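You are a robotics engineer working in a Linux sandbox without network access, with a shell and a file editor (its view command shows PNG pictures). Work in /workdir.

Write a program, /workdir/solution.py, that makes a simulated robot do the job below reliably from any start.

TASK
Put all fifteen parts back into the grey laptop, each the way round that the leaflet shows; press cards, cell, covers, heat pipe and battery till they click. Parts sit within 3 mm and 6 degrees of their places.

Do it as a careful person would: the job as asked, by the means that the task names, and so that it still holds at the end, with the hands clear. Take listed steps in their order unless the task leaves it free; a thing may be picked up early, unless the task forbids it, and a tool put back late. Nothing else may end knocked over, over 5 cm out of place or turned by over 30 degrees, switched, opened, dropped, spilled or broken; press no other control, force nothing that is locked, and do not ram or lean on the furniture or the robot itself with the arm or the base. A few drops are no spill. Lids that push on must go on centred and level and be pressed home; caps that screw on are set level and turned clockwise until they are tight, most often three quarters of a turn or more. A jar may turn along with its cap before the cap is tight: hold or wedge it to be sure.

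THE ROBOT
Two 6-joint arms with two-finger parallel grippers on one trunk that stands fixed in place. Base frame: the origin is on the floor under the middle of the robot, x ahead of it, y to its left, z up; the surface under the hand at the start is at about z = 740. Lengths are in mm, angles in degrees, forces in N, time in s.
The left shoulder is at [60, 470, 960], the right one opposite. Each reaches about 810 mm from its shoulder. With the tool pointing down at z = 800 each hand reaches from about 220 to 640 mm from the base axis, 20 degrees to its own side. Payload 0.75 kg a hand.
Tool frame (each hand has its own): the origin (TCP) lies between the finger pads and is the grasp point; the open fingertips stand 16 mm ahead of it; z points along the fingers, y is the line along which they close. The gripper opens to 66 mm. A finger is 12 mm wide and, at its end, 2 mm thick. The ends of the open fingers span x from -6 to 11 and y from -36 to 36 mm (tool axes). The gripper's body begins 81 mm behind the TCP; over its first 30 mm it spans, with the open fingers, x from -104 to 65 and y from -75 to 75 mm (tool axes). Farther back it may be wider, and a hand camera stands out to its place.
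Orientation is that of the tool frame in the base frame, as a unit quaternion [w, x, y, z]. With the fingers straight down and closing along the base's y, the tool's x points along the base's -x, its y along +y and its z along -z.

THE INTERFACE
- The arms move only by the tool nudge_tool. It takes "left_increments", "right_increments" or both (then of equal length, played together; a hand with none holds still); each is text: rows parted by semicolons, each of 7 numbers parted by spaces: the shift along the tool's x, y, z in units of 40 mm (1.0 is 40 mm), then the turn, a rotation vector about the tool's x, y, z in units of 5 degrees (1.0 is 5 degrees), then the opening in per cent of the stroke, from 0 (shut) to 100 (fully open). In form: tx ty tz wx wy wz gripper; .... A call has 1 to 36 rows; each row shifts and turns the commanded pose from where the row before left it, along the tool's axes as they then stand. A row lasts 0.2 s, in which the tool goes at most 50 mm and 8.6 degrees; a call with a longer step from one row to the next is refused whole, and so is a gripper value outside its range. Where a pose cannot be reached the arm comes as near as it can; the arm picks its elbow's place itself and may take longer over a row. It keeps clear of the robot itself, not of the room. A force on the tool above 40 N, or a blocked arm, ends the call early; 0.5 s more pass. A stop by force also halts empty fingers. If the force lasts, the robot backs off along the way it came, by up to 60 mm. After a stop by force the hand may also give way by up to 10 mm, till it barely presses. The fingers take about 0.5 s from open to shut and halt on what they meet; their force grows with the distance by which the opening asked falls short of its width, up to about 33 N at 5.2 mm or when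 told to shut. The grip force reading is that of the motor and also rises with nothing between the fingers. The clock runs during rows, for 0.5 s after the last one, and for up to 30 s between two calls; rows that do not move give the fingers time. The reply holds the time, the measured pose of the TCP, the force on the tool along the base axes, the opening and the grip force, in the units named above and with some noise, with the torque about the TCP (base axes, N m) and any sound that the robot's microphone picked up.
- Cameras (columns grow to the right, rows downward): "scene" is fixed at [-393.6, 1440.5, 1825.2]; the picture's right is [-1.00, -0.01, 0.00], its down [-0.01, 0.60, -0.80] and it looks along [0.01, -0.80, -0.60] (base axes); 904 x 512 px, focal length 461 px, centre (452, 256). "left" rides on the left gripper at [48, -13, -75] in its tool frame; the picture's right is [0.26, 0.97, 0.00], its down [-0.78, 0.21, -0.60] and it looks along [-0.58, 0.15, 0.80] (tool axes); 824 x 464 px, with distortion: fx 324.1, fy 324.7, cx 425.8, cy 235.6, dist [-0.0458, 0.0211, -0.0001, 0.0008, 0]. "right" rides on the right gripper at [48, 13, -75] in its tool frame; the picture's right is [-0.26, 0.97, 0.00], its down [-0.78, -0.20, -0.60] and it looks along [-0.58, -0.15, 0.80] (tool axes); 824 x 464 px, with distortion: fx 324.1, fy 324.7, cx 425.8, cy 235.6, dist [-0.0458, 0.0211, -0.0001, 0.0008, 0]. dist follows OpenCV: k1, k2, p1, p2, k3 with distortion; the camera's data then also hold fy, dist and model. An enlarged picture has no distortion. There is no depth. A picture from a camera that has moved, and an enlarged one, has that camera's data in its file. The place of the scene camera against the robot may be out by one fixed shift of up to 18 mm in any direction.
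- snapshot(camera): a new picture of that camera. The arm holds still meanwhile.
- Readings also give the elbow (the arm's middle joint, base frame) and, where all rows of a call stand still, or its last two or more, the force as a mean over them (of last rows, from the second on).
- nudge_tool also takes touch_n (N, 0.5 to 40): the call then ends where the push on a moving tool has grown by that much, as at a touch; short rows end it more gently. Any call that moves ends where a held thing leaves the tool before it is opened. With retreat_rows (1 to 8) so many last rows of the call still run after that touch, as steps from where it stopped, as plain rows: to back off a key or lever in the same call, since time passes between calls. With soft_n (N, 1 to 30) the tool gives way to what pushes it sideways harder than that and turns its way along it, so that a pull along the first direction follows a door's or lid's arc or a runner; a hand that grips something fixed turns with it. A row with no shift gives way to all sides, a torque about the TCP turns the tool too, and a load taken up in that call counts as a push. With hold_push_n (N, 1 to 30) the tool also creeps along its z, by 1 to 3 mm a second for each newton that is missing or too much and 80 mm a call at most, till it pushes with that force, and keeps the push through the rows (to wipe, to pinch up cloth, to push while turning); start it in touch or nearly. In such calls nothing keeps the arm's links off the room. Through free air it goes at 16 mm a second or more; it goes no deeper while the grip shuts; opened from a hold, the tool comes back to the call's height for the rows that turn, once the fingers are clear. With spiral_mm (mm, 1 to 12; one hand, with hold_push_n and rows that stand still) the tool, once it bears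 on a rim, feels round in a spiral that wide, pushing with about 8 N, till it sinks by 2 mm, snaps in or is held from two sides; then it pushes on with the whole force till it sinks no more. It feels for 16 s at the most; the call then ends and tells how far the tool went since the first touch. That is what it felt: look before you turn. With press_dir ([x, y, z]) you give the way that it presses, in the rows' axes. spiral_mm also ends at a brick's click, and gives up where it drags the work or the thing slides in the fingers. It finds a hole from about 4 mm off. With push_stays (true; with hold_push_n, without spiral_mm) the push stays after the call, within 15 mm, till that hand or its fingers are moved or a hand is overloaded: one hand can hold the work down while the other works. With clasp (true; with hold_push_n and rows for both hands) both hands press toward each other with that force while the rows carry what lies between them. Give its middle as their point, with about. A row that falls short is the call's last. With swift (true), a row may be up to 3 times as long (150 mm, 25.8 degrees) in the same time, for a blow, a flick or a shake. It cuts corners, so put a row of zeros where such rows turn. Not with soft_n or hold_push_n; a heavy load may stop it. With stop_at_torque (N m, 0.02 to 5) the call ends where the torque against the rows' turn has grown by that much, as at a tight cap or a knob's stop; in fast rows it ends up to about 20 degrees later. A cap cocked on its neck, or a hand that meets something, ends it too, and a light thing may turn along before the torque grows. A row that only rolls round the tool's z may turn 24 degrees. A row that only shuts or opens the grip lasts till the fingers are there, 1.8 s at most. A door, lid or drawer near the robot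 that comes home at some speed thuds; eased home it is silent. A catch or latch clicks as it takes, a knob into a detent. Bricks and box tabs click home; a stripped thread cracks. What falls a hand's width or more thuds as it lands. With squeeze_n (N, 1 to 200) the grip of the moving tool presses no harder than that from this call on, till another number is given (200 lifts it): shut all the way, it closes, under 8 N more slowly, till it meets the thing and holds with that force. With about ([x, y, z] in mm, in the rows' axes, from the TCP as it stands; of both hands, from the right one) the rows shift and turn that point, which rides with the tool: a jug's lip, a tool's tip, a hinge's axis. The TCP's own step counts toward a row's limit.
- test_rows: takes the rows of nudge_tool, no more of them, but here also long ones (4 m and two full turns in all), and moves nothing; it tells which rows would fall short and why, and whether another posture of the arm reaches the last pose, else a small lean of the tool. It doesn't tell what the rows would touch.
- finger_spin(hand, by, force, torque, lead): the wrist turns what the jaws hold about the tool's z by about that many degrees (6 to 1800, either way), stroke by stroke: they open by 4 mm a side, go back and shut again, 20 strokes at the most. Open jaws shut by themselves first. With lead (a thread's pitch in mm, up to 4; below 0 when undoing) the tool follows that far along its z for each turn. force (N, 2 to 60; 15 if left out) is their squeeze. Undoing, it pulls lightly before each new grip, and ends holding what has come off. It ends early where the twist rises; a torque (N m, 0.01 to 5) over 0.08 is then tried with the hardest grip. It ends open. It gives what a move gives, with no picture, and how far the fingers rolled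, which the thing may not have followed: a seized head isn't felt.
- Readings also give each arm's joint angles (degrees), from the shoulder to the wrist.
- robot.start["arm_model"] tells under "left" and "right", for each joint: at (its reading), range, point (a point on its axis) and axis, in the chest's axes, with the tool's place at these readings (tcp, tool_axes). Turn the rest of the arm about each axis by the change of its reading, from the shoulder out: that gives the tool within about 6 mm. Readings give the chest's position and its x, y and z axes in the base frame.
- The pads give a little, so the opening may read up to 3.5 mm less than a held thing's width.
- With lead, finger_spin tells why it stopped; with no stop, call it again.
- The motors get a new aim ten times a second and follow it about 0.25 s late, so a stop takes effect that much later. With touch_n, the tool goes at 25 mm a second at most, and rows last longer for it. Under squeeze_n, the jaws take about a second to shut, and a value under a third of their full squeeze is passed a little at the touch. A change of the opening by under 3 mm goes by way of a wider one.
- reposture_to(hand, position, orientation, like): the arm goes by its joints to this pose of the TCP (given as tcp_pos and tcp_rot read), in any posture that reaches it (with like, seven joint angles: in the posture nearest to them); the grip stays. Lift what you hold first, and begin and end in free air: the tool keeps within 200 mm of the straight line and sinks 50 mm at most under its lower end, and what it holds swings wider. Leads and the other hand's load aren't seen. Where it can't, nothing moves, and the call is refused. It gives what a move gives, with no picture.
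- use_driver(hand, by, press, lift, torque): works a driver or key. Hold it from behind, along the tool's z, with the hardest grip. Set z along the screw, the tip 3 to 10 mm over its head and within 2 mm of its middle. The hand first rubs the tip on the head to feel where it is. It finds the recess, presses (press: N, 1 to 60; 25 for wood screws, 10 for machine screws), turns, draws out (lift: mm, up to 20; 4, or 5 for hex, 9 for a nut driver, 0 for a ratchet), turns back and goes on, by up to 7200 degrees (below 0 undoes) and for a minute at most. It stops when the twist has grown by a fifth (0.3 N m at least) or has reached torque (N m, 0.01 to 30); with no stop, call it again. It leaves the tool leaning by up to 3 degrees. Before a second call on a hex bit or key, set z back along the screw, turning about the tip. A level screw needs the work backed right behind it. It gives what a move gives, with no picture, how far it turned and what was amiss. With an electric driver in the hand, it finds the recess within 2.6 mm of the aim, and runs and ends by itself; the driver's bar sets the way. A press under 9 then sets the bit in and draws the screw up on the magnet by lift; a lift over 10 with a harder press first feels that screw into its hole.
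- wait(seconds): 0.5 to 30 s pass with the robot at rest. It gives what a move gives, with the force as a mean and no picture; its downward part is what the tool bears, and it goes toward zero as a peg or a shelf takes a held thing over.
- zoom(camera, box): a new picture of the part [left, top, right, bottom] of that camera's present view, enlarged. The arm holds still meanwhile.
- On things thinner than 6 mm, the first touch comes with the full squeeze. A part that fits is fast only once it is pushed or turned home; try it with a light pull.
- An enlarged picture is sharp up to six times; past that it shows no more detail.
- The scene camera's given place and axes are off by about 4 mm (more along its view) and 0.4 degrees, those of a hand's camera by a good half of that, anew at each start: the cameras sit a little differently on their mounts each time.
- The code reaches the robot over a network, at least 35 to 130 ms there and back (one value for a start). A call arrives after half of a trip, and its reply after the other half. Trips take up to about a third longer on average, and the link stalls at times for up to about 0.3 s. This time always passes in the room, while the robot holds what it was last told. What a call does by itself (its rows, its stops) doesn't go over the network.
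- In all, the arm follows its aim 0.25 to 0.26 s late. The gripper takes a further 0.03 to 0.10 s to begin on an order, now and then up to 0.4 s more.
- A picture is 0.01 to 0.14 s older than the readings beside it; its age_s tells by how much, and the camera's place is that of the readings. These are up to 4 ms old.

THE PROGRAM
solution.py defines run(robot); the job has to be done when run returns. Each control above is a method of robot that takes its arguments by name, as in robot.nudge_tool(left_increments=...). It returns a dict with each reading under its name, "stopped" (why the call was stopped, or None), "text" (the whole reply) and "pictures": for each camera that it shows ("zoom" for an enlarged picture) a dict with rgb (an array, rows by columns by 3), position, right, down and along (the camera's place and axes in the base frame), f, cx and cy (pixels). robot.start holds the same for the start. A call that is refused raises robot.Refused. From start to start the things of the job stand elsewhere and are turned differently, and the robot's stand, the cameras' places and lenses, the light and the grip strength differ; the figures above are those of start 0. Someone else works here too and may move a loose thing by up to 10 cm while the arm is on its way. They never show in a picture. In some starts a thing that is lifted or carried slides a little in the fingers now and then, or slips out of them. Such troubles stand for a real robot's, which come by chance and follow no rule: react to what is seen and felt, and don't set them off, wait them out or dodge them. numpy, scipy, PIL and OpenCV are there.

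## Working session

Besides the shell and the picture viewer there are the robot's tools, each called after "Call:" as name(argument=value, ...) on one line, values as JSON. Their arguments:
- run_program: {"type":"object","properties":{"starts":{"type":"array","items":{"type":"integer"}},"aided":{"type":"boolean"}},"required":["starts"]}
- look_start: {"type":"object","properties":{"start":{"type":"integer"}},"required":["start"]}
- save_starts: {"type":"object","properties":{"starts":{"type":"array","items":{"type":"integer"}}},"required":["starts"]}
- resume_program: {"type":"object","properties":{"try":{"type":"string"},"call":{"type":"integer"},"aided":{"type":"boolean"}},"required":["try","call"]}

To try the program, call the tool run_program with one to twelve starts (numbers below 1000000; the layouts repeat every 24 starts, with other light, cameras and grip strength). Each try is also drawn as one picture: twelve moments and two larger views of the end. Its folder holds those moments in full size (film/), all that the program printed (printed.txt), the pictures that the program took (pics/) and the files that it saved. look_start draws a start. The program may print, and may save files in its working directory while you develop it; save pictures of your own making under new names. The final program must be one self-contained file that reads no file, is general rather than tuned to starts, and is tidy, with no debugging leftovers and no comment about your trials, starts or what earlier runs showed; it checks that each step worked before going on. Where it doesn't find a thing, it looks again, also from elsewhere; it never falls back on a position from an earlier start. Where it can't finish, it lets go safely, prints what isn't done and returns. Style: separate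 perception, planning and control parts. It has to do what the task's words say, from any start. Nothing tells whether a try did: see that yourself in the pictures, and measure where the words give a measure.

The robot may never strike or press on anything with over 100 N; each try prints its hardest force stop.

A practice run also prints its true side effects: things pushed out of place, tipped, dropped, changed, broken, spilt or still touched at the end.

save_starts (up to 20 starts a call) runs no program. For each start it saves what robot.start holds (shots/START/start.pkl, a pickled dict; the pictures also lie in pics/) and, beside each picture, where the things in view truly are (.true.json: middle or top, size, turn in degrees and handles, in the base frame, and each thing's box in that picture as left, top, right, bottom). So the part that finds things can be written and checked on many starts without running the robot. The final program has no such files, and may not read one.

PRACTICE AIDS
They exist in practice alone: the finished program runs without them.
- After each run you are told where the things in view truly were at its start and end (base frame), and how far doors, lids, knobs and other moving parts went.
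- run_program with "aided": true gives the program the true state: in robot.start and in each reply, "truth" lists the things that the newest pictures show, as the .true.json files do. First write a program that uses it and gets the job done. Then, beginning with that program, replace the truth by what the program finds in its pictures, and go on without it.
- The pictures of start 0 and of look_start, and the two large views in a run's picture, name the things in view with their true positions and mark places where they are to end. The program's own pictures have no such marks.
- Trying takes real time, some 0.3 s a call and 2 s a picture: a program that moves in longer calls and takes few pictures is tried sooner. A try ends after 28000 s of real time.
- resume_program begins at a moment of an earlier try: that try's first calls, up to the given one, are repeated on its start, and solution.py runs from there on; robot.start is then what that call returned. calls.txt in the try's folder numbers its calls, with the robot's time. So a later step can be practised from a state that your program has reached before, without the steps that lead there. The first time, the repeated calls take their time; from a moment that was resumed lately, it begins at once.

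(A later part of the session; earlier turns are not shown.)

```bash
cd /workdir; for s in 47 77 132 49 51 52 56 61 64 66 69; do echo "== $s"; grep -n -i "rake" runs/031_start$s/notes.txt | cut -c1-170 | head -14; done; cat dev/n.sh
```

```text
== 47
== 77
== 132
== 49
13:  99.6 #41 RAKE fan left [700.63 295.76 740.  ] 664.0 cost 0.0 [[652.0, 309.0, 782.0], [652.0, 309.0, 762.0], [652.0, 309.0, 742.0], [779.0, 274.0, 742.0]]
14: 107.8 #43     rake at [652.2 309.8 759.5] miss [ 0.2 -0.9  2.5 -0.2  0.  -0.2] [2.1, 0.5, 4.4]
17: 109.8 #45     rake at [652.5 307.9 743.5] miss [-0.2  1.  -1.5 -0.   0.1  0.2] [-0.5, -0.2, 5.2]
20: 112.1 #47     rake at [681.6 300.1 740.9] miss [ 2.4  0.2  1.1 -0.5 -0.3  0.5] [-15.7, 6.7, 5.4]
22: 114.5 #49     rake at [712.5 292.1 741.2] miss [ 3.1 -0.4  0.8 -0.4 -0.5  0.4] [-18.2, 6.2, 5.1]
24: 116.8 #51     rake at [744.4 284.2 740.3] miss [ 2.8 -1.1  1.7 -0.5 -0.6  0.2] [-20.9, 6.5, 5.9]
26: 119.3 #53     rake at [776.3 276.1 738.5] miss [ 2.6 -1.6  3.5 -0.7 -0.7  0.4] [-21.8, 7.3, 5.7]
117: 281.5 #163 RAKE fan left [780.91 281.33 740.  ] 745.0 cost 1.1 [[749.0, 281.0, 772.0], [824.0, 282.0, 762.0], [824.0, 282.0, 742.0], [749.0, 281.0, 742.0]]
118: 290.9 #165     rake at [823.3 280.9 757.6] miss [ 1.1  0.7  4.4 -0.2 -0.4 -0.1] [-23.9, 8.1, 5.2]
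121: 294.1 #168     rake at [825.6 278.9 744.1] miss [-1.2  2.6 -2.1  0.5  0.4  0.3] [4.6, -2.8, 2.6]
124: 297.1 #171     rake at [805.8 281.1 741.3] miss [-0.2  0.4  0.7  0.1  0.1 -0.3] [24.7, -8.0, -10.9]
126: 299.0 #173     rake at [786.1 281.6 741.7] miss [ 0.7 -0.3  0.3 -0.1  0.  -0.1] [23.6, -8.8, -10.5]
128: 300.9 #175     rake at [768.2 280.2 743.9] miss [-0.1  1.  -1.9  0.1  0.2  0.1] [21.5, -8.7, -10.3]
130: 303.1 #177     rake at [749.7 280.  744.7] miss [-0.4  1.1 -2.7  0.1  0.4  0.2] [20.1, -7.7, -10.1]
== 51
13:  98.7 #43 RAKE fan left [679.04 240.02 740.  ] 660.0 cost 1.0 [[640.0, 244.0, 782.0], [640.0, 244.0, 762.0], [640.0, 244.0, 742.0], [779.0, 231.0, 742.0]]
14: 106.5 #45     rake at [638.5 245.  755.8] miss [ 1.8 -1.3  6.2 -0.2 -0.5  0.2] [2.2, -2.5, 4.5]
17: 110.3 #49     rake at [642.1 244.  743.7] miss [-1.7 -0.4 -1.7 -0.   0.4  0.2] [-8.9, 4.8, 4.8]
20: 113.8 #52     rake at [675.2 240.8 743.5] miss [-0.2 -0.4 -1.5 -0.3  0.   0.2] [-14.4, 8.1, 4.7]
22: 116.0 #54     rake at [708.  237.5 740.4] miss [ 1.7 -0.3  1.6 -0.7 -0.5  0.4] [-17.3, 6.7, 4.9]
24: 118.5 #56     rake at [741.4 234.4 738.1] miss [ 2.9 -0.5  3.9 -0.7 -0.6  0.4] [-18.5, 6.6, 5.0]
26: 120.8 #58     rake at [775.7 232.2 736.7] miss [ 3.3 -1.6  5.3 -0.8 -0.8  0.3] [-20.3, 7.5, 6.0]
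== 52
19: 138.0 #58 RAKE speaker left [742.96 456.1  740.  ] 683.0 cost 0.1 [[713.0, 457.0, 782.0], [713.0, 457.0, 762.0], [713.0, 457.0, 742.0], [825.0, 454.0, 742.0]]
20: 146.3 #60     rake at [712.2 457.8 758.8] miss [ 0.7 -1.1  3.2  0.2 -0.1  0.1] [4.6, -1.0, 4.5]
23: 149.2 #63     rake at [712.  455.2 741.6] miss [0.9 1.5 0.4 0.1 0.  0. ] [-10.6, 3.3, 6.5]
26: 151.2 #65     rake at [739.  457.4 741. ] miss [ 1.9 -1.2  1.  -0.5 -0.2  0.3] [-19.7, 2.1, 5.7]
28: 153.5 #67     rake at [767.  459.2 741. ] miss [ 1.8 -3.6  1.  -0.5 -0.2 -0.2] [-21.7, 2.1, 5.1]
30: 155.8 #69     rake at [797.6 458.7 741. ] miss [-0.8 -3.7  1.  -0.9 -0.2 -0.1] [-24.2, 1.6, 7.2]
32: 157.9 #71     rake at [824.6 458.2 740.6] miss [ 0.2 -3.8  1.4 -0.6 -0.1 -0.2] [-19.0, 1.9, 6.7]
== 56
13:  97.2 #41 RAKE speaker left [695.13 178.16 740.  ] 699.0 cost 0.0 [[652.0, 198.0, 782.0], [652.0, 198.0, 762.0], [652.0, 198.0, 742.0], [740.0, 158.0, 742.0]]
14: 105.4 #43     rake at [653.5 199.8 761.1] miss [-1.1 -2.1  0.9  0.2  0.  -0.6] [-0.1, 0.5, 4.8]
17: 108.1 #46     rake at [652.8 195.8 747.8] miss [-0.4  2.  -5.8  0.1  0.3  0.2] [-1.9, 1.6, 6.9]
20: 111.8 #50     rake at [677.4 194.3 747.2] miss [-3.2 -6.5 -5.2 -0.8  0.4 -0.3] [-11.6, 8.8, 11.4]
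22: 113.7 #52     rake at [698.8 185.7 743.2] miss [-2.8 -8.  -1.2 -1.3  0.3 -0. ] [-12.1, 8.4, 9.9]
24: 115.7 #54     rake at [711.9 172.6 728.8] miss [ 6.  -4.8 13.2 -1.5 -1.3  0.5] [-15.6, 9.8, 5.8]
26: 117.8 #56     rake at [732.8 164.2 726.2] miss [ 6.9 -6.5 15.8 -1.5 -1.8  0.4] [-18.3, 10.4, 4.6]
== 61
28: 157.8 #70 RAKE speaker left [640.15 637.93 740.  ] 604.0 cost 0.2 [[618.0, 632.0, 782.0], [618.0, 632.0, 762.0], [618.0, 632.0, 742.0], [802.0, 685.0, 742.0]]
29: 168.6 #73     rake at [617.1 633.5 758.7] miss [ 0.9 -2.   3.3  0.2 -0.1 -0.3] [0.4, -1.7, 4.6]
32: 172.6 #77     rake at [622.7 633.  751.2] miss [-4.7 -1.5 -9.2 -0.3  1.1 -0.1] [-3.3, -2.1, 10.7]
35: 177.3 #81     rake at [658.6 639.2 735.6] miss [ 5.3  5.6  6.4  1.4 -1.3 -0.9] [-10.4, -7.5, 8.8]
37: 180.2 #83     rake at [700.5 655.5 726.2] miss [ 9.3  2.6 15.8  1.4 -1.9 -1. ] [-14.8, -5.9, 4.1]
39: 183.4 #85     rake at [746.3 671.6 724.6] miss [ 9.4 -0.2 17.4  1.3 -2.  -1.6] [-17.9, -4.7, 5.6]
41: 186.7 #87     rake at [794.1 685.  723.7] miss [ 7.4 -0.3 18.3  1.4 -1.6 -1.3] [-20.1, -8.6, 6.6]
== 64
14: 110.5 #47 RAKE fan left [693.54 233.2  740.  ] 676.0 cost 6.0 [[649.0, 238.0, 782.0], [649.0, 238.0, 762.0], [649.0, 238.0, 742.0], [755.0, 227.0, 742.0]]
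15: 119.8 #49     rake at [645.  239.  757.8] miss [ 3.7 -1.4  4.2  0.2 -0.5 -0.2] [2.0, -2.0, 3.2]
18: 122.9 #52     rake at [647.7 234.8 743.8] miss [ 1.   2.8 -1.8  0.6  0.1 -0.3] [-13.4, 4.3, 7.1]
== 66
13: 107.4 #46 RAKE fan right [ 708.83 -203.85  740.  ] 701.0 cost 0.0 [[671.0, -219.0, 782.0], [671.0, -219.0, 762.0], [671.0, -219.0, 742.0], [758.0, -184.0, 742.0]]
14: 115.6 #48     rake at [ 672.1 -218.8  761.2] miss [-1.  -0.5  0.8 -0.7  0.   0.2] [-0.1, 0.2, 5.2]
17: 117.6 #50     rake at [ 669.7 -218.9  739.5] miss [ 1.4 -0.5  2.5  0.1 -0.1  0.3] [-0.1, -2.1, 4.9]
20: 120.6 #53     rake at [ 690.8 -213.2  739.3] miss [ 1.9  2.8  2.7  0.5 -0.2 -0.4] [-15.0, -8.8, 3.7]
22: 122.8 #55     rake at [ 713.7 -204.2  739.2] miss [ 0.7  2.7  2.8  0.5 -0.2 -0.2] [-18.3, -9.2, 4.9]
24: 124.9 #57     rake at [ 736.4 -196.2  739.5] miss [-0.4  3.5  2.5  0.7 -0.2 -0.4] [-19.4, -9.5, 5.2]
26: 127.0 #59     rake at [ 755.2 -186.9  739.5] miss [ 2.5  3.1  2.5  0.6 -0.5 -0.5] [-18.9, -9.8, 7.1]
165: 426.0 #234 RAKE fan right [ 782.19 -183.82  740.  ] 777.0 cost 0.7 [[721.0, -208.0, 772.0], [820.0, -169.0, 762.0], [820.0, -169.0, 742.0], [721.0, -208.0, 742.0]]
166: 437.2 #236     rake at [ 817.7 -168.9  757.6] miss [ 2.7  0.2  4.4 -0.2 -0.5  0.3] [-13.1, -6.0, 7.6]
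169: 443.8 #242     rake at [ 822.7 -167.2  744.9] miss [-2.3 -1.5 -2.9 -0.2  0.5 -0.1] [-2.1, 0.2, 4.1]
172: 448.3 #246     rake at [ 794.5 -179.8  739.6] miss [ 1.1  1.3  2.4 -0.2 -0.2  0.3] [20.9, 9.2, -11.8]
174: 450.4 #248     rake at [ 768.5 -187.7  739.6] miss [ 2.3 -0.7  2.4  0.  -0.2 -0.2] [21.8, 8.8, -11.4]
176: 452.5 #250     rake at [ 744.  -196.3  740.7] miss [ 1.9 -1.9  1.3 -0.3 -0.1 -0.1] [20.0, 9.0, -9.9]
178: 454.7 #252     rake at [ 720.2 -204.4  743.3] miss [ 0.9 -3.6 -1.3 -0.6 -0.1 -0.5] [18.8, 9.4, -8.9]
== 69
13: 100.9 #43 RAKE fan right [ 692.01 -272.84  740.  ] 662.0 cost 1.0 [[651.0, -299.0, 782.0], [651.0, -299.0, 762.0], [651.0, -299.0, 742.0], [767.0, -225.0, 742.0]]
14: 108.7 #45     rake at [ 650.4 -298.2  760.1] miss [ 0.4 -0.7  1.9 -0.3 -0.1  0.2] [-3.5, -2.5, 5.2]
17: 110.4 #47     rake at [ 650.2 -299.2  741.8] miss [ 0.6  0.3  0.2  0.  -0.3  0.2] [1.2, 0.1, 6.0]
20: 112.6 #49     rake at [ 680.3 -282.1  741.9] miss [-0.4  1.6  0.1  0.6  0.1 -0. ] [-15.3, -6.1, 5.4]
22: 114.8 #51     rake at [ 709.7 -264.6  741.9] miss [-0.7  2.5  0.1  0.7  0.3  0. ] [-16.5, -7.2, 5.7]
24: 117.0 #53     rake at [ 738.7 -248.   741.9] miss [-0.6  4.3  0.1  0.9  0.1  0.2] [-17.9, -7.5, 6.9]
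26: 119.5 #55     rake at [ 766.7 -230.   741.9] miss [ 0.4  4.7  0.1  0.8 -0.1  0.2] [-18.1, -9.4, 6.9]
144: 295.5 #174 RAKE fan right [ 789.45 -252.09  740.  ] 761.0 cost 0.4 [[745.0, -265.0, 772.0], [833.0, -239.0, 762.0], [833.0, -239.0, 742.0], [745.0, -265.0, 742.0]]
145: 305.4 #176     rake at [ 828.8 -240.4  752.8] miss [ 4.1  1.3  9.2  0.1 -1.   0.4] [-20.8, -8.9, 5.4]
148: 309.3 #180     rake at [ 834.6 -237.8  743. ] miss [-1.7 -1.3 -1.  -0.1  0.4  0. ] [3.7, 1.6, 5.4]
151: 311.3 #182     rake at [ 810.  -244.1  741.8] miss [ 1.  -1.5  0.2 -0.3 -0.1  0. ] [24.0, 8.8, -9.5]
153: 313.1 #184     rake at [ 787.3 -249.9  741.5] miss [ 1.8 -2.2  0.5 -0.5 -0.1 -0.6] [23.0, 8.1, -8.6]
155: 314.9 #186     rake at [ 765.2 -256.4  741.9] miss [ 2.1 -2.3  0.1 -0.4  0.1 -0.9] [20.7, 7.7, -10.1]
157: 316.7 #188     rake at [ 742.5 -261.5  742.6] miss [ 2.9 -3.7 -0.6 -0.6  0.  -0.9] [18.2, 7.5, -10.0]
#!/bin/bash
# n.sh RUN T0 T1: the notes between two times, without the small steps
awk -v a=$2 -v b=$3 '$1>=a && $1<=b' /workdir/runs/$1/notes.txt | grep -v "creep\|  laptop \|discover .*\[\] missing\|heard None" | sed 's/  */ /g; s/; the commanded pose.*//' | cut -c1-${4:-150}
```

```bash
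cd /workdir; dev/n.sh 031_start132 60 345 130 | head -50; echo; dev/n.sh 031_start64 100 135 160; echo ...; dev/n.sh 031_start64 380 730 160 | head -70
```

```text
 95.4 #35 sight 15 0.97 324 [ 1.1 -0.83 -0.44] [-0.31 0.04 0.34] at [594.8 520.4 744.6] tilt 0.3
 97.0 #37 sight 16 0.98 324 [ 0. 0.05 -0.04] [ 0.31 -0.19 -0.02] at [594.8 520.5 744.5] tilt 0.2
 98.6 #39 sight 17 0.97 325 [-0.16 0.04 -0.18] [ 0.18 -0.34 -0.11] at [594.7 520.5 744.3] tilt 0.5
 104.9 #45 inhand 18 0.96 252 [-0.23 -0.16 0.26] [-0.39 -0.85 0.53] at [598.7 521.4 771.1] tilt 1.0
 104.9 #45 held gap 22.9 tip in part [[0.1, 2.3, 4.2], [-0.0, -7.5, 6.4]] turn [ 0.9 1.5 -0.3]
 111.7 #47 inhand 19 0.96 251 [-0.12 -0.08 0.12] [-0.47 -0.43 0.03] at [426.1 215.5 789.2] tilt 1.6
 111.7 #47 land at [-137. -72.4 -2.3] 0 standoff -3.7
 113.3 #49 inhand 20 0.95 251 [-0.05 -0. 0.05] [-0.07 0.04 -0.04] at [420.7 213.5 757.6] tilt 1.1
 113.3 #49 off [1.4 1.88 7.91] [ 0.77 -0.73 -0.08]
 114.8 #51 inhand 21 0.96 251 [ 0.1 -0. 0.06] [ 0.67 0.14 -0.08] at [418.6 215.8 750.5] tilt 1.1
 114.8 #51 off [-0.63 -0.13 0.7 ] [ 0.89 0. -0.07]
 114.8 #51 landed [-0.63 -0.13 0.7 ] [ 0.89 0. -0.07] 
 118.9 #54 sight 22 0.95 308 [-0.12 0.59 -0.11] [-0.67 -0.29 0.03] at [418.6 215.8 749.7] tilt 0.5
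 118.9 #54 LIES speaker [-0.54 -0.21 -0.29] [-0.73 -0.29 0.07] 
 118.9 #54 == done 0
 118.9 #54 == bay 1 speaker state 2
 118.9 #54 PICK speaker [ 577. -213. 744.] right cost 1.1 pitch -7 spin 0 width 24 at [-0. -1. 5.]
 128.4 #57 sight 23 0.96 317 [-0.33 0.26 -0.43] [ 0.17 0.54 -0.07] at [ 576.9 -212.5 744.6] tilt 0.6
 130.0 #59 sight 24 0.97 321 [0.45 0.17 0.06] [-0. -0.26 0.04] at [ 577.3 -212.4 744.6] tilt 0.3
 132.4 #62 sight 25 0.96 321 [0.06 0.14 0.01] [-0.17 0.14 -0.01] at [ 577.4 -212.2 744.6] tilt 0.4
 138.9 #68 inhand 26 0.95 248 [-0.48 -0.27 0.43] [ 0.33 -0.89 -0.42] at [ 578.1 -214.2 766.9] tilt 0.3
 138.9 #68 held gap 23.0 tip in part [[0.2, -6.4, 5.0], [0.1, 3.5, 3.7]] turn [-0.8 0.5 0.5]
 141.9 #70 inhand 27 0.93 249 [-0.08 0.09 -0.02] [ 0.26 -0.49 0.06] at [423.3 -55.6 794.9] tilt 2.9
 141.9 #70 land at [137. -72.4 -2.3] 0 standoff -3.3
 143.8 #72 inhand 28 0.91 248 [ 0.05 -0.07 -0.11] [-0.07 0.2 0.11] at [418.4 -55.3 754.3] tilt 0.6
 143.8 #72 off [1.81 0.12 3.84] [-0.29 -0.16 -0.09]
 147.2 #76 inhand 29 0.92 248 [0.08 0.05 0.06] [-0.43 -0.4 0.02] at [418.6 -57.3 750.4] tilt 1.0
 147.2 #76 off [-0.19 0. -0.03] [0.32 1.17 0.02]
 147.2 #76 landed [-0.19 0. -0.03] [0.32 1.17 0.02] 
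 150.3 #79 sight 30 0.95 302 [-0.29 -0.2 -0.58] [0.14 0.43 0.04] at [418.3 -57.3 749.9] tilt 0.3
 150.3 #79 LIES speaker [-0.31 0.02 -0.64] [ 0.22 0.41 -0. ] 
 150.3 #79 == done 1
 150.3 #79 == bay 2 touchpad state 3
 150.3 #79 PICK touchpad [408. 464. 747.] left cost 3.3 pitch 14 spin 0 width 54 at [-26. 0. 0.]
 158.4 #82 sight 31 0.91 479 [ 4.49 -3.8 5.45] [0.56 0.38 0.3 ] at [412.9 459.7 752.4] tilt 0.7
 158.4 #82 sight 31 0.64 446 [ 4.45 -3.64 5.13] [-0.23 -0.18 0.37] at [412.9 459.9 752. ] tilt 0.3
 160.3 #84 sight 32 0.94 441 [ 0.18 -0.13 0.42] [ 0.21 0.05 -0.02] at [413.1 459.6 752.8] tilt 0.9
 161.8 #86 sight 33 0.92 426 [-0.1 0.01 0.1 ] [-0.09 -0.02 -0.11] at [413. 459.6 752.9] tilt 0.8
 166.0 #90 inhand 34 0.95 387 [-0.9 -0.25 0.41] [ 0.51 0.19 -1.25] at [414.8 460.4 780.8] tilt 2.3
 166.0 #90 held gap 53.0 tip in part [[-31.6, 0.2, -1.4], [-22.0, 0.4, 1.1]] turn [ 0.2 -0.8 1.3]
 170.7 #92 inhand 35 0.93 387 [-0. 0.04 0. ] [ 0.05 0.03 -0. ] at [425.1 83. 782. ] tilt 1.1
 170.7 #92 land at [ 0. -70. -2.3] 0 standoff 1.9
 172.4 #94 inhand 36 0.91 388 [ 0. -0.02 0.01] [ 0. 0.09 -0.01] at [423.7 75.3 758.6] tilt 1.1
 172.4 #94 off [3.32 2.99 8.83] [ 0.53 -0.5 0.21]
 182.1 #104 inhand 37 0.92 385 [ 0.02 -0.01 0.05] [0.03 0.03 0.01] at [420.9 78.4 752.4] tilt 1.0
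 182.1 #104 off [ 0.25 -0.01 2.86] [ 0.44 -0.58 -0.02]
 182.1 #104 landed [ 0.25 -0.01 2.86] [ 0.44 -0.58 -0.02] 
 186.2 #107 sight 38 0.90 480 [-0.73 -0.21 0.64] [ 0.57 0.22 -0.38] at [420.2 78.4 750.2] tilt 1.2
 186.2 #107 LIES touchpad [ 0.38 -0.3 0.18] [ 0.7 0.7 -0.26] 
 186.2 #107 == done 2

 101.1 #38 sight 17 0.80 380 [-0.31 0.06 -0.24] [-0.6 -0.37 0. ] at [245. 39.5 754. ] tilt 1.5
 102.9 #40 sight 18 0.80 348 [0.03 0.26 0.22] [-0.26 -0.11 0.04] at [245. 39.8 754.3] tilt 1.8
 110.5 #47 inhand 19 0.76 222 [ 1.7 -0.53 1.88] [ 2.03 -1.16 1.08] at [243.7 41.5 772.4] tilt 8.5
 110.5 #47 held gap 9.0 tip in part [[3.1, -1.2, 4.4], [-6.2, -0.9, 8.0]] turn [-1.5 0.3 -1.7]
 110.5 #47 RAKE fan left [693.54 233.2 740. ] 676.0 cost 6.0 [[649.0, 238.0, 782.0], [649.0, 238.0, 762.0], [649.0, 238.0, 742.0], [755.0, 227.0, 742.0]]
 119.8 #49 rake at [645. 239. 757.8] miss [ 3.7 -1.4 4.2 0.2 -0.5 -0.2] [2.0, -2.0, 3.2]
 119.8 #50 inhand 20 0.00 0 [0. 0. 0.] [0. 0. 0.] at [638.4 212.6 904. ] tilt 87.5
 122.9 #52 rake at [647.7 234.8 743.8] miss [ 1. 2.8 -1.8 0.6 0.1 -0.3] [-13.4, 4.3, 7.1]
 122.9 #53 inhand 21 0.00 0 [0. 0. 0.] [0. 0. 0.] at [639.6 209.4 890.1] tilt 88.2
 127.5 #56 !! push: stopped in row 7 (left hand): the held thing left the tool
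 129.8 #58 !! push: the fan or its bay is out of reach
 129.8 #58 == bay 0 speaker state 1
 129.8 #58 PICK speaker [276. 517. 740.] left cost 0.0 pitch 14 spin 0 width 24 at [0. 2. 5.]
 134.7 #60 sight 22 0.94 325 [ 6.12 -2.87 0.5 ] [0.23 0.44 0.19] at [282.3 514.2 740.5] tilt 0.5
...
 450.7 #265 {'last_resort': True} discover [63, 64, 65, 66, 67, 68, 69, 70, 71, 72, 73, 74, 75, 76, 77, 78, 79, 80, 81, 82, 83, 84, 85, 86, 87] 1 [('heat pipe',
 450.7 #265 PICK heat pipe [672. 105. 743.] left cost 20.4 pitch 27 spin -15 width 10 at [21. 0. 5.]
 472.1 #267 sight 88 0.67 220 [-10.65 1.32 -0.56] [-10.61 2.93 -0.7 ] at [661.6 106.3 753.4] tilt 23.9
 472.1 #267 PICK heat pipe [662. 106. 752.] left cost 12.2 pitch 27 spin 0 width 10 at [9. 0. 5.]
 476.0 #269 sight 89 0.52 321 [-0.06 -1.38 0.84] [-0.5 -0.32 0.2 ] at [661.5 104.9 752.8] tilt 24.5
 476.0 #269 !! heat pipe: the heat pipe is no longer where it was
 585.4 #328 {'last_resort': True} discover [90, 91, 92, 93, 94, 95, 96, 97, 98, 99, 100, 101, 102, 103, 104, 105, 106, 107, 108, 109, 110, 111, 112, 113, 114] 1
 585.4 #328 PICK heat pipe [663. 104. 750.] left cost 14.6 pitch 7 spin -10 width 10 at [23. 0. 4.]
 608.9 #331 sight 115 0.62 221 [-2.05 2.26 7.11] [-10.94 -4.43 -0.84] at [661.1 106.3 757. ] tilt 29.3
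 608.9 #331 PICK heat pipe [661. 106. 752.] left cost 9.4 pitch 14 spin 0 width 10 at [10. 0. 4.]
 612.4 #333 sight 116 0.50 324 [0.33 0.34 4.19] [ 0.29 -0.27 -0.8 ] at [661.5 106.7 756.2] tilt 29.0
 612.4 #333 !! heat pipe: the heat pipe is no longer where it was
 718.0 #392 !! no heat pipe is in sight
 718.0 #392 == FAILED 13
 728.8 #393 !! not fitted: heat pipe
 728.8 #393 cpu 166 views 142
```

View /workdir/runs/031_start64/film.png

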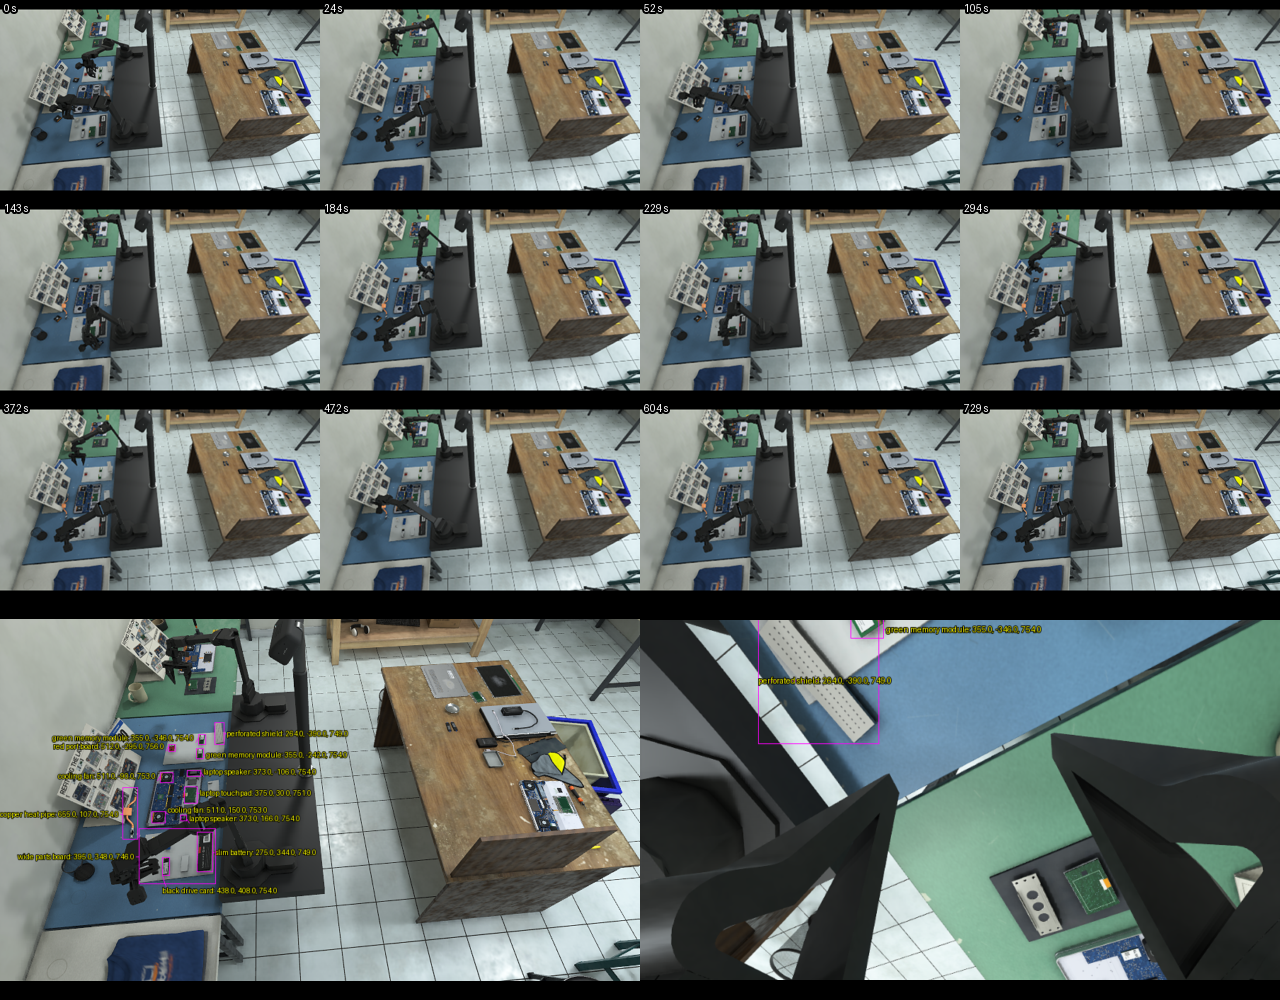

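```bash
cd /workdir; dev/n.sh 031_start66 285 520 190 | grep -v "rake at\|inhand" | head -60; grep -n "PICK fan\|PUSH\|NUDGE\|DRAG" runs/031_start132/notes.txt | cut -c1-150
```

```text
 285.6 #159 land at [-121. 66.7 -2.3] 0 standoff -4.0
 287.5 #161 off [2.36 2.68 6.07] [ 0.04 -0.37 -0.26]
 293.2 #167 off [-0.75 -0.2 2.2 ] [-0.77 0.59 0.05]
 293.2 #167 landed [-0.75 -0.2 2.2 ] [-0.77 0.59 0.05] 
 296.7 #170 sight 58 0.91 447 [ 0.72 -0.26 -0.35] [-0.22 -0.11 0.5 ] at [517. 193.1 747.7] tilt 0.2
 296.7 #170 LIES fan [0.19 0.49 1.32] [0.4 0.59 0.58] 
 296.7 #170 == done 3
 296.7 #170 == bay 4 fan state 5
 315.9 #174 sight 59 0.90 481 [ 1.3 1.39 -0.62] [-1.31 -0.27 -0.68] at [257.8 97.2 751.4] tilt 1.3
 317.5 #176 sight 60 0.92 403 [-0.28 0.01 0.27] [-0.32 -0.42 -0.05] at [257.5 97.2 751.7] tilt 1.8
 319.2 #177 !! fan: row 4 (row 4: the arm would meet the robot's body; short by 4.0 mm and 0.0 degrees)
 326.1 #181 discover [61] 1 [('fan', 782, -183, 89)] missing []
 334.9 #183 sight 62 0.87 450 [-0.19 0.02 -0.2 ] [-1.41 -0.96 0.05] at [257.6 97.2 751.8] tilt 1.7
 336.4 #185 sight 63 0.90 389 [-0.3 0.37 -0.08] [-0.34 0.37 0.03] at [257.3 97.6 751.7] tilt 1.8
 339.0 #187 !! fan: row 3 (row 3: the arm would meet the robot's body; short by 5.0 mm and 0.0 degrees)
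 346.0 #191 discover [64] 1 [('fan', 782, -183, 89)] missing []
 354.5 #193 sight 65 0.78 525 [0.4 0.02 0.35] [-1.68 -0.39 -0.25] at [258. 97.3 752.3] tilt 1.7
 356.4 #195 sight 66 0.91 391 [-0.85 0.1 -0.49] [-0.16 -0.24 0.3 ] at [257.1 97.4 751.9] tilt 1.9
 357.7 #196 !! fan: row 2 (row 2: the arm would meet the robot's body; short by 4.0 mm and 0.0 degrees)
 364.5 #200 discover [67] 1 [('fan', 782, -184, 89)] missing []
 373.2 #202 sight 68 0.79 530 [0.1 0.07 0.63] [-1.58 -0.27 0.03] at [258.1 97.3 752.6] tilt 1.6
 375.1 #204 sight 69 0.90 399 [-0.74 0.09 -1. ] [-0.01 -0.4 0.25] at [257.3 97.4 751.6] tilt 1.7
 377.5 #206 !! fan: row 2 (row 2: the arm would meet the robot's body; short by 5.0 mm and 0.0 degrees)
 384.4 #210 discover [70] 1 [('fan', 782, -184, 89)] missing []
 393.1 #212 sight 71 0.81 525 [-0.01 -0.07 0.36] [-1.82 -0.18 0.14] at [258.1 97.3 752.4] tilt 1.8
 394.8 #214 sight 72 0.90 381 [-0.67 0.04 -0.92] [ 0. -0.41 0.06] at [257.4 97.3 751.4] tilt 1.9
 397.5 #216 !! fan: row 3 (row 3: the arm would meet the robot's body; short by 5.0 mm and 0.0 degrees)
 404.5 #220 discover [73] 1 [('fan', 782, -184, 89)] missing []
 413.6 #222 sight 74 0.85 519 [-0.1 0.17 0.29] [-1.79 -0.25 0.08] at [258. 97.4 752.3] tilt 1.8
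 415.3 #224 sight 75 0.91 385 [-0.79 0.05 -0.46] [-0.04 -0.28 0.06] at [257.2 97.5 751.8] tilt 1.9
 421.5 #230 sight 76 0.86 357 [-0.03 -0.16 -0.23] [ 0.06 0.06 -0.03] at [257.2 97.3 751.6] tilt 1.8
 426.0 #234 held gap 35.1 tip in part [[3.5, 0.1, -0.9], [-5.1, -0.0, 4.3]] turn [-0.4 0.6 0.4]
 426.0 #234 RAKE fan right [ 782.19 -183.82 740. ] 777.0 cost 0.7 [[721.0, -208.0, 772.0], [820.0, -169.0, 762.0], [820.0, -169.0, 742.0], [721.0, -208.0, 742.0]]
 469.8 #261 !! fan: row 6 (row 6: the arm would meet the robot's body; short by 4.0 mm and 0.0 degrees)
 478.1 #266 discover [85] 2 [('fan', 697, -209, 95)] missing ['heat pipe']
 483.1 #268 sight 86 0.92 440 [-0.39 -1.1 -0.6 ] [-0.04 0.47 0.1 ] at [ 696.7 -210.4 739.4] tilt 0.5
 483.1 #268 sight 86 0.46 448 [ 2.08 -2.83 -0.52] [-0.08 0.03 8.68] at [ 699.2 -212.1 739.5] tilt 0.1
 483.1 #268 sight 86 0.56 448 [ 3.59 -0.7 -0.27] [-0.22 -0.29 0.33] at [ 700.7 -210. 739.7] tilt 0.4
 483.1 #268 sight 86 0.47 443 [ 1.1 1.1 -0.5] [-0.2 -0.02 8.42] at [ 698.2 -208.2 739.5] tilt 0.2
 491.6 #272 STROKE right [-37.59 -13.68 0. ] went [-38.43 -14.57 0.07 -0.43 0.65 0.85] [22.9, 9.4, -2.7]
 493.3 #273 PICK fan [ 659. -224. 741.] right cost 16.3 pitch 21 spin 0 width 54 at [-0. -3. 6.]
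 504.4 #276 sight 87 0.97 448 [-1.1 -1.79 -0.05] [-0.37 0.08 0.2 ] at [ 658. -225.9 739.9] tilt 0.4
 504.4 #276 sight 87 0.46 448 [ 1.32 -3.6 -0.19] [-0.03 -0.28 9.4 ] at [ 660.4 -227.7 739.8] tilt 0.3
 504.4 #276 sight 87 0.59 448 [ 2.86 -1.39 -0.05] [-0.2 0.1 0.22] at [ 662. -225.5 739.9] tilt 0.2
 504.4 #276 sight 87 0.46 448 [ 0.92 0.46 -0.26] [-0.02 0.34 -9.19] at [ 660. -223.6 739.7] tilt 0.3
 506.8 #278 sight 88 0.98 448 [ 0.07 0.35 -0.3 ] [0.09 0.14 0.08] at [ 658.1 -225.5 739.7] tilt 0.4
 509.5 #281 sight 89 0.94 442 [-0.35 -0.18 0.13] [ 0.02 0.19 -0.01] at [ 657.7 -225.7 739.8] tilt 0.5
 512.8 #284 held gap 52.6 tip in part [[-0.1, 2.2, 3.0], [-0.1, -7.2, 6.5]] turn [-0.2 0.4 -0.3]
80: 186.2 #107 PICK fan [711. 380. 744.] left cost 3.1 pitch 27 spin -12 width 54 at [0. 3. 6.]
111: 237.6 #144 PICK fan [ 494. -411.  746.] right cost 3.5 pitch 35 spin 0 width 54 at [-4.  0.  7.]
```

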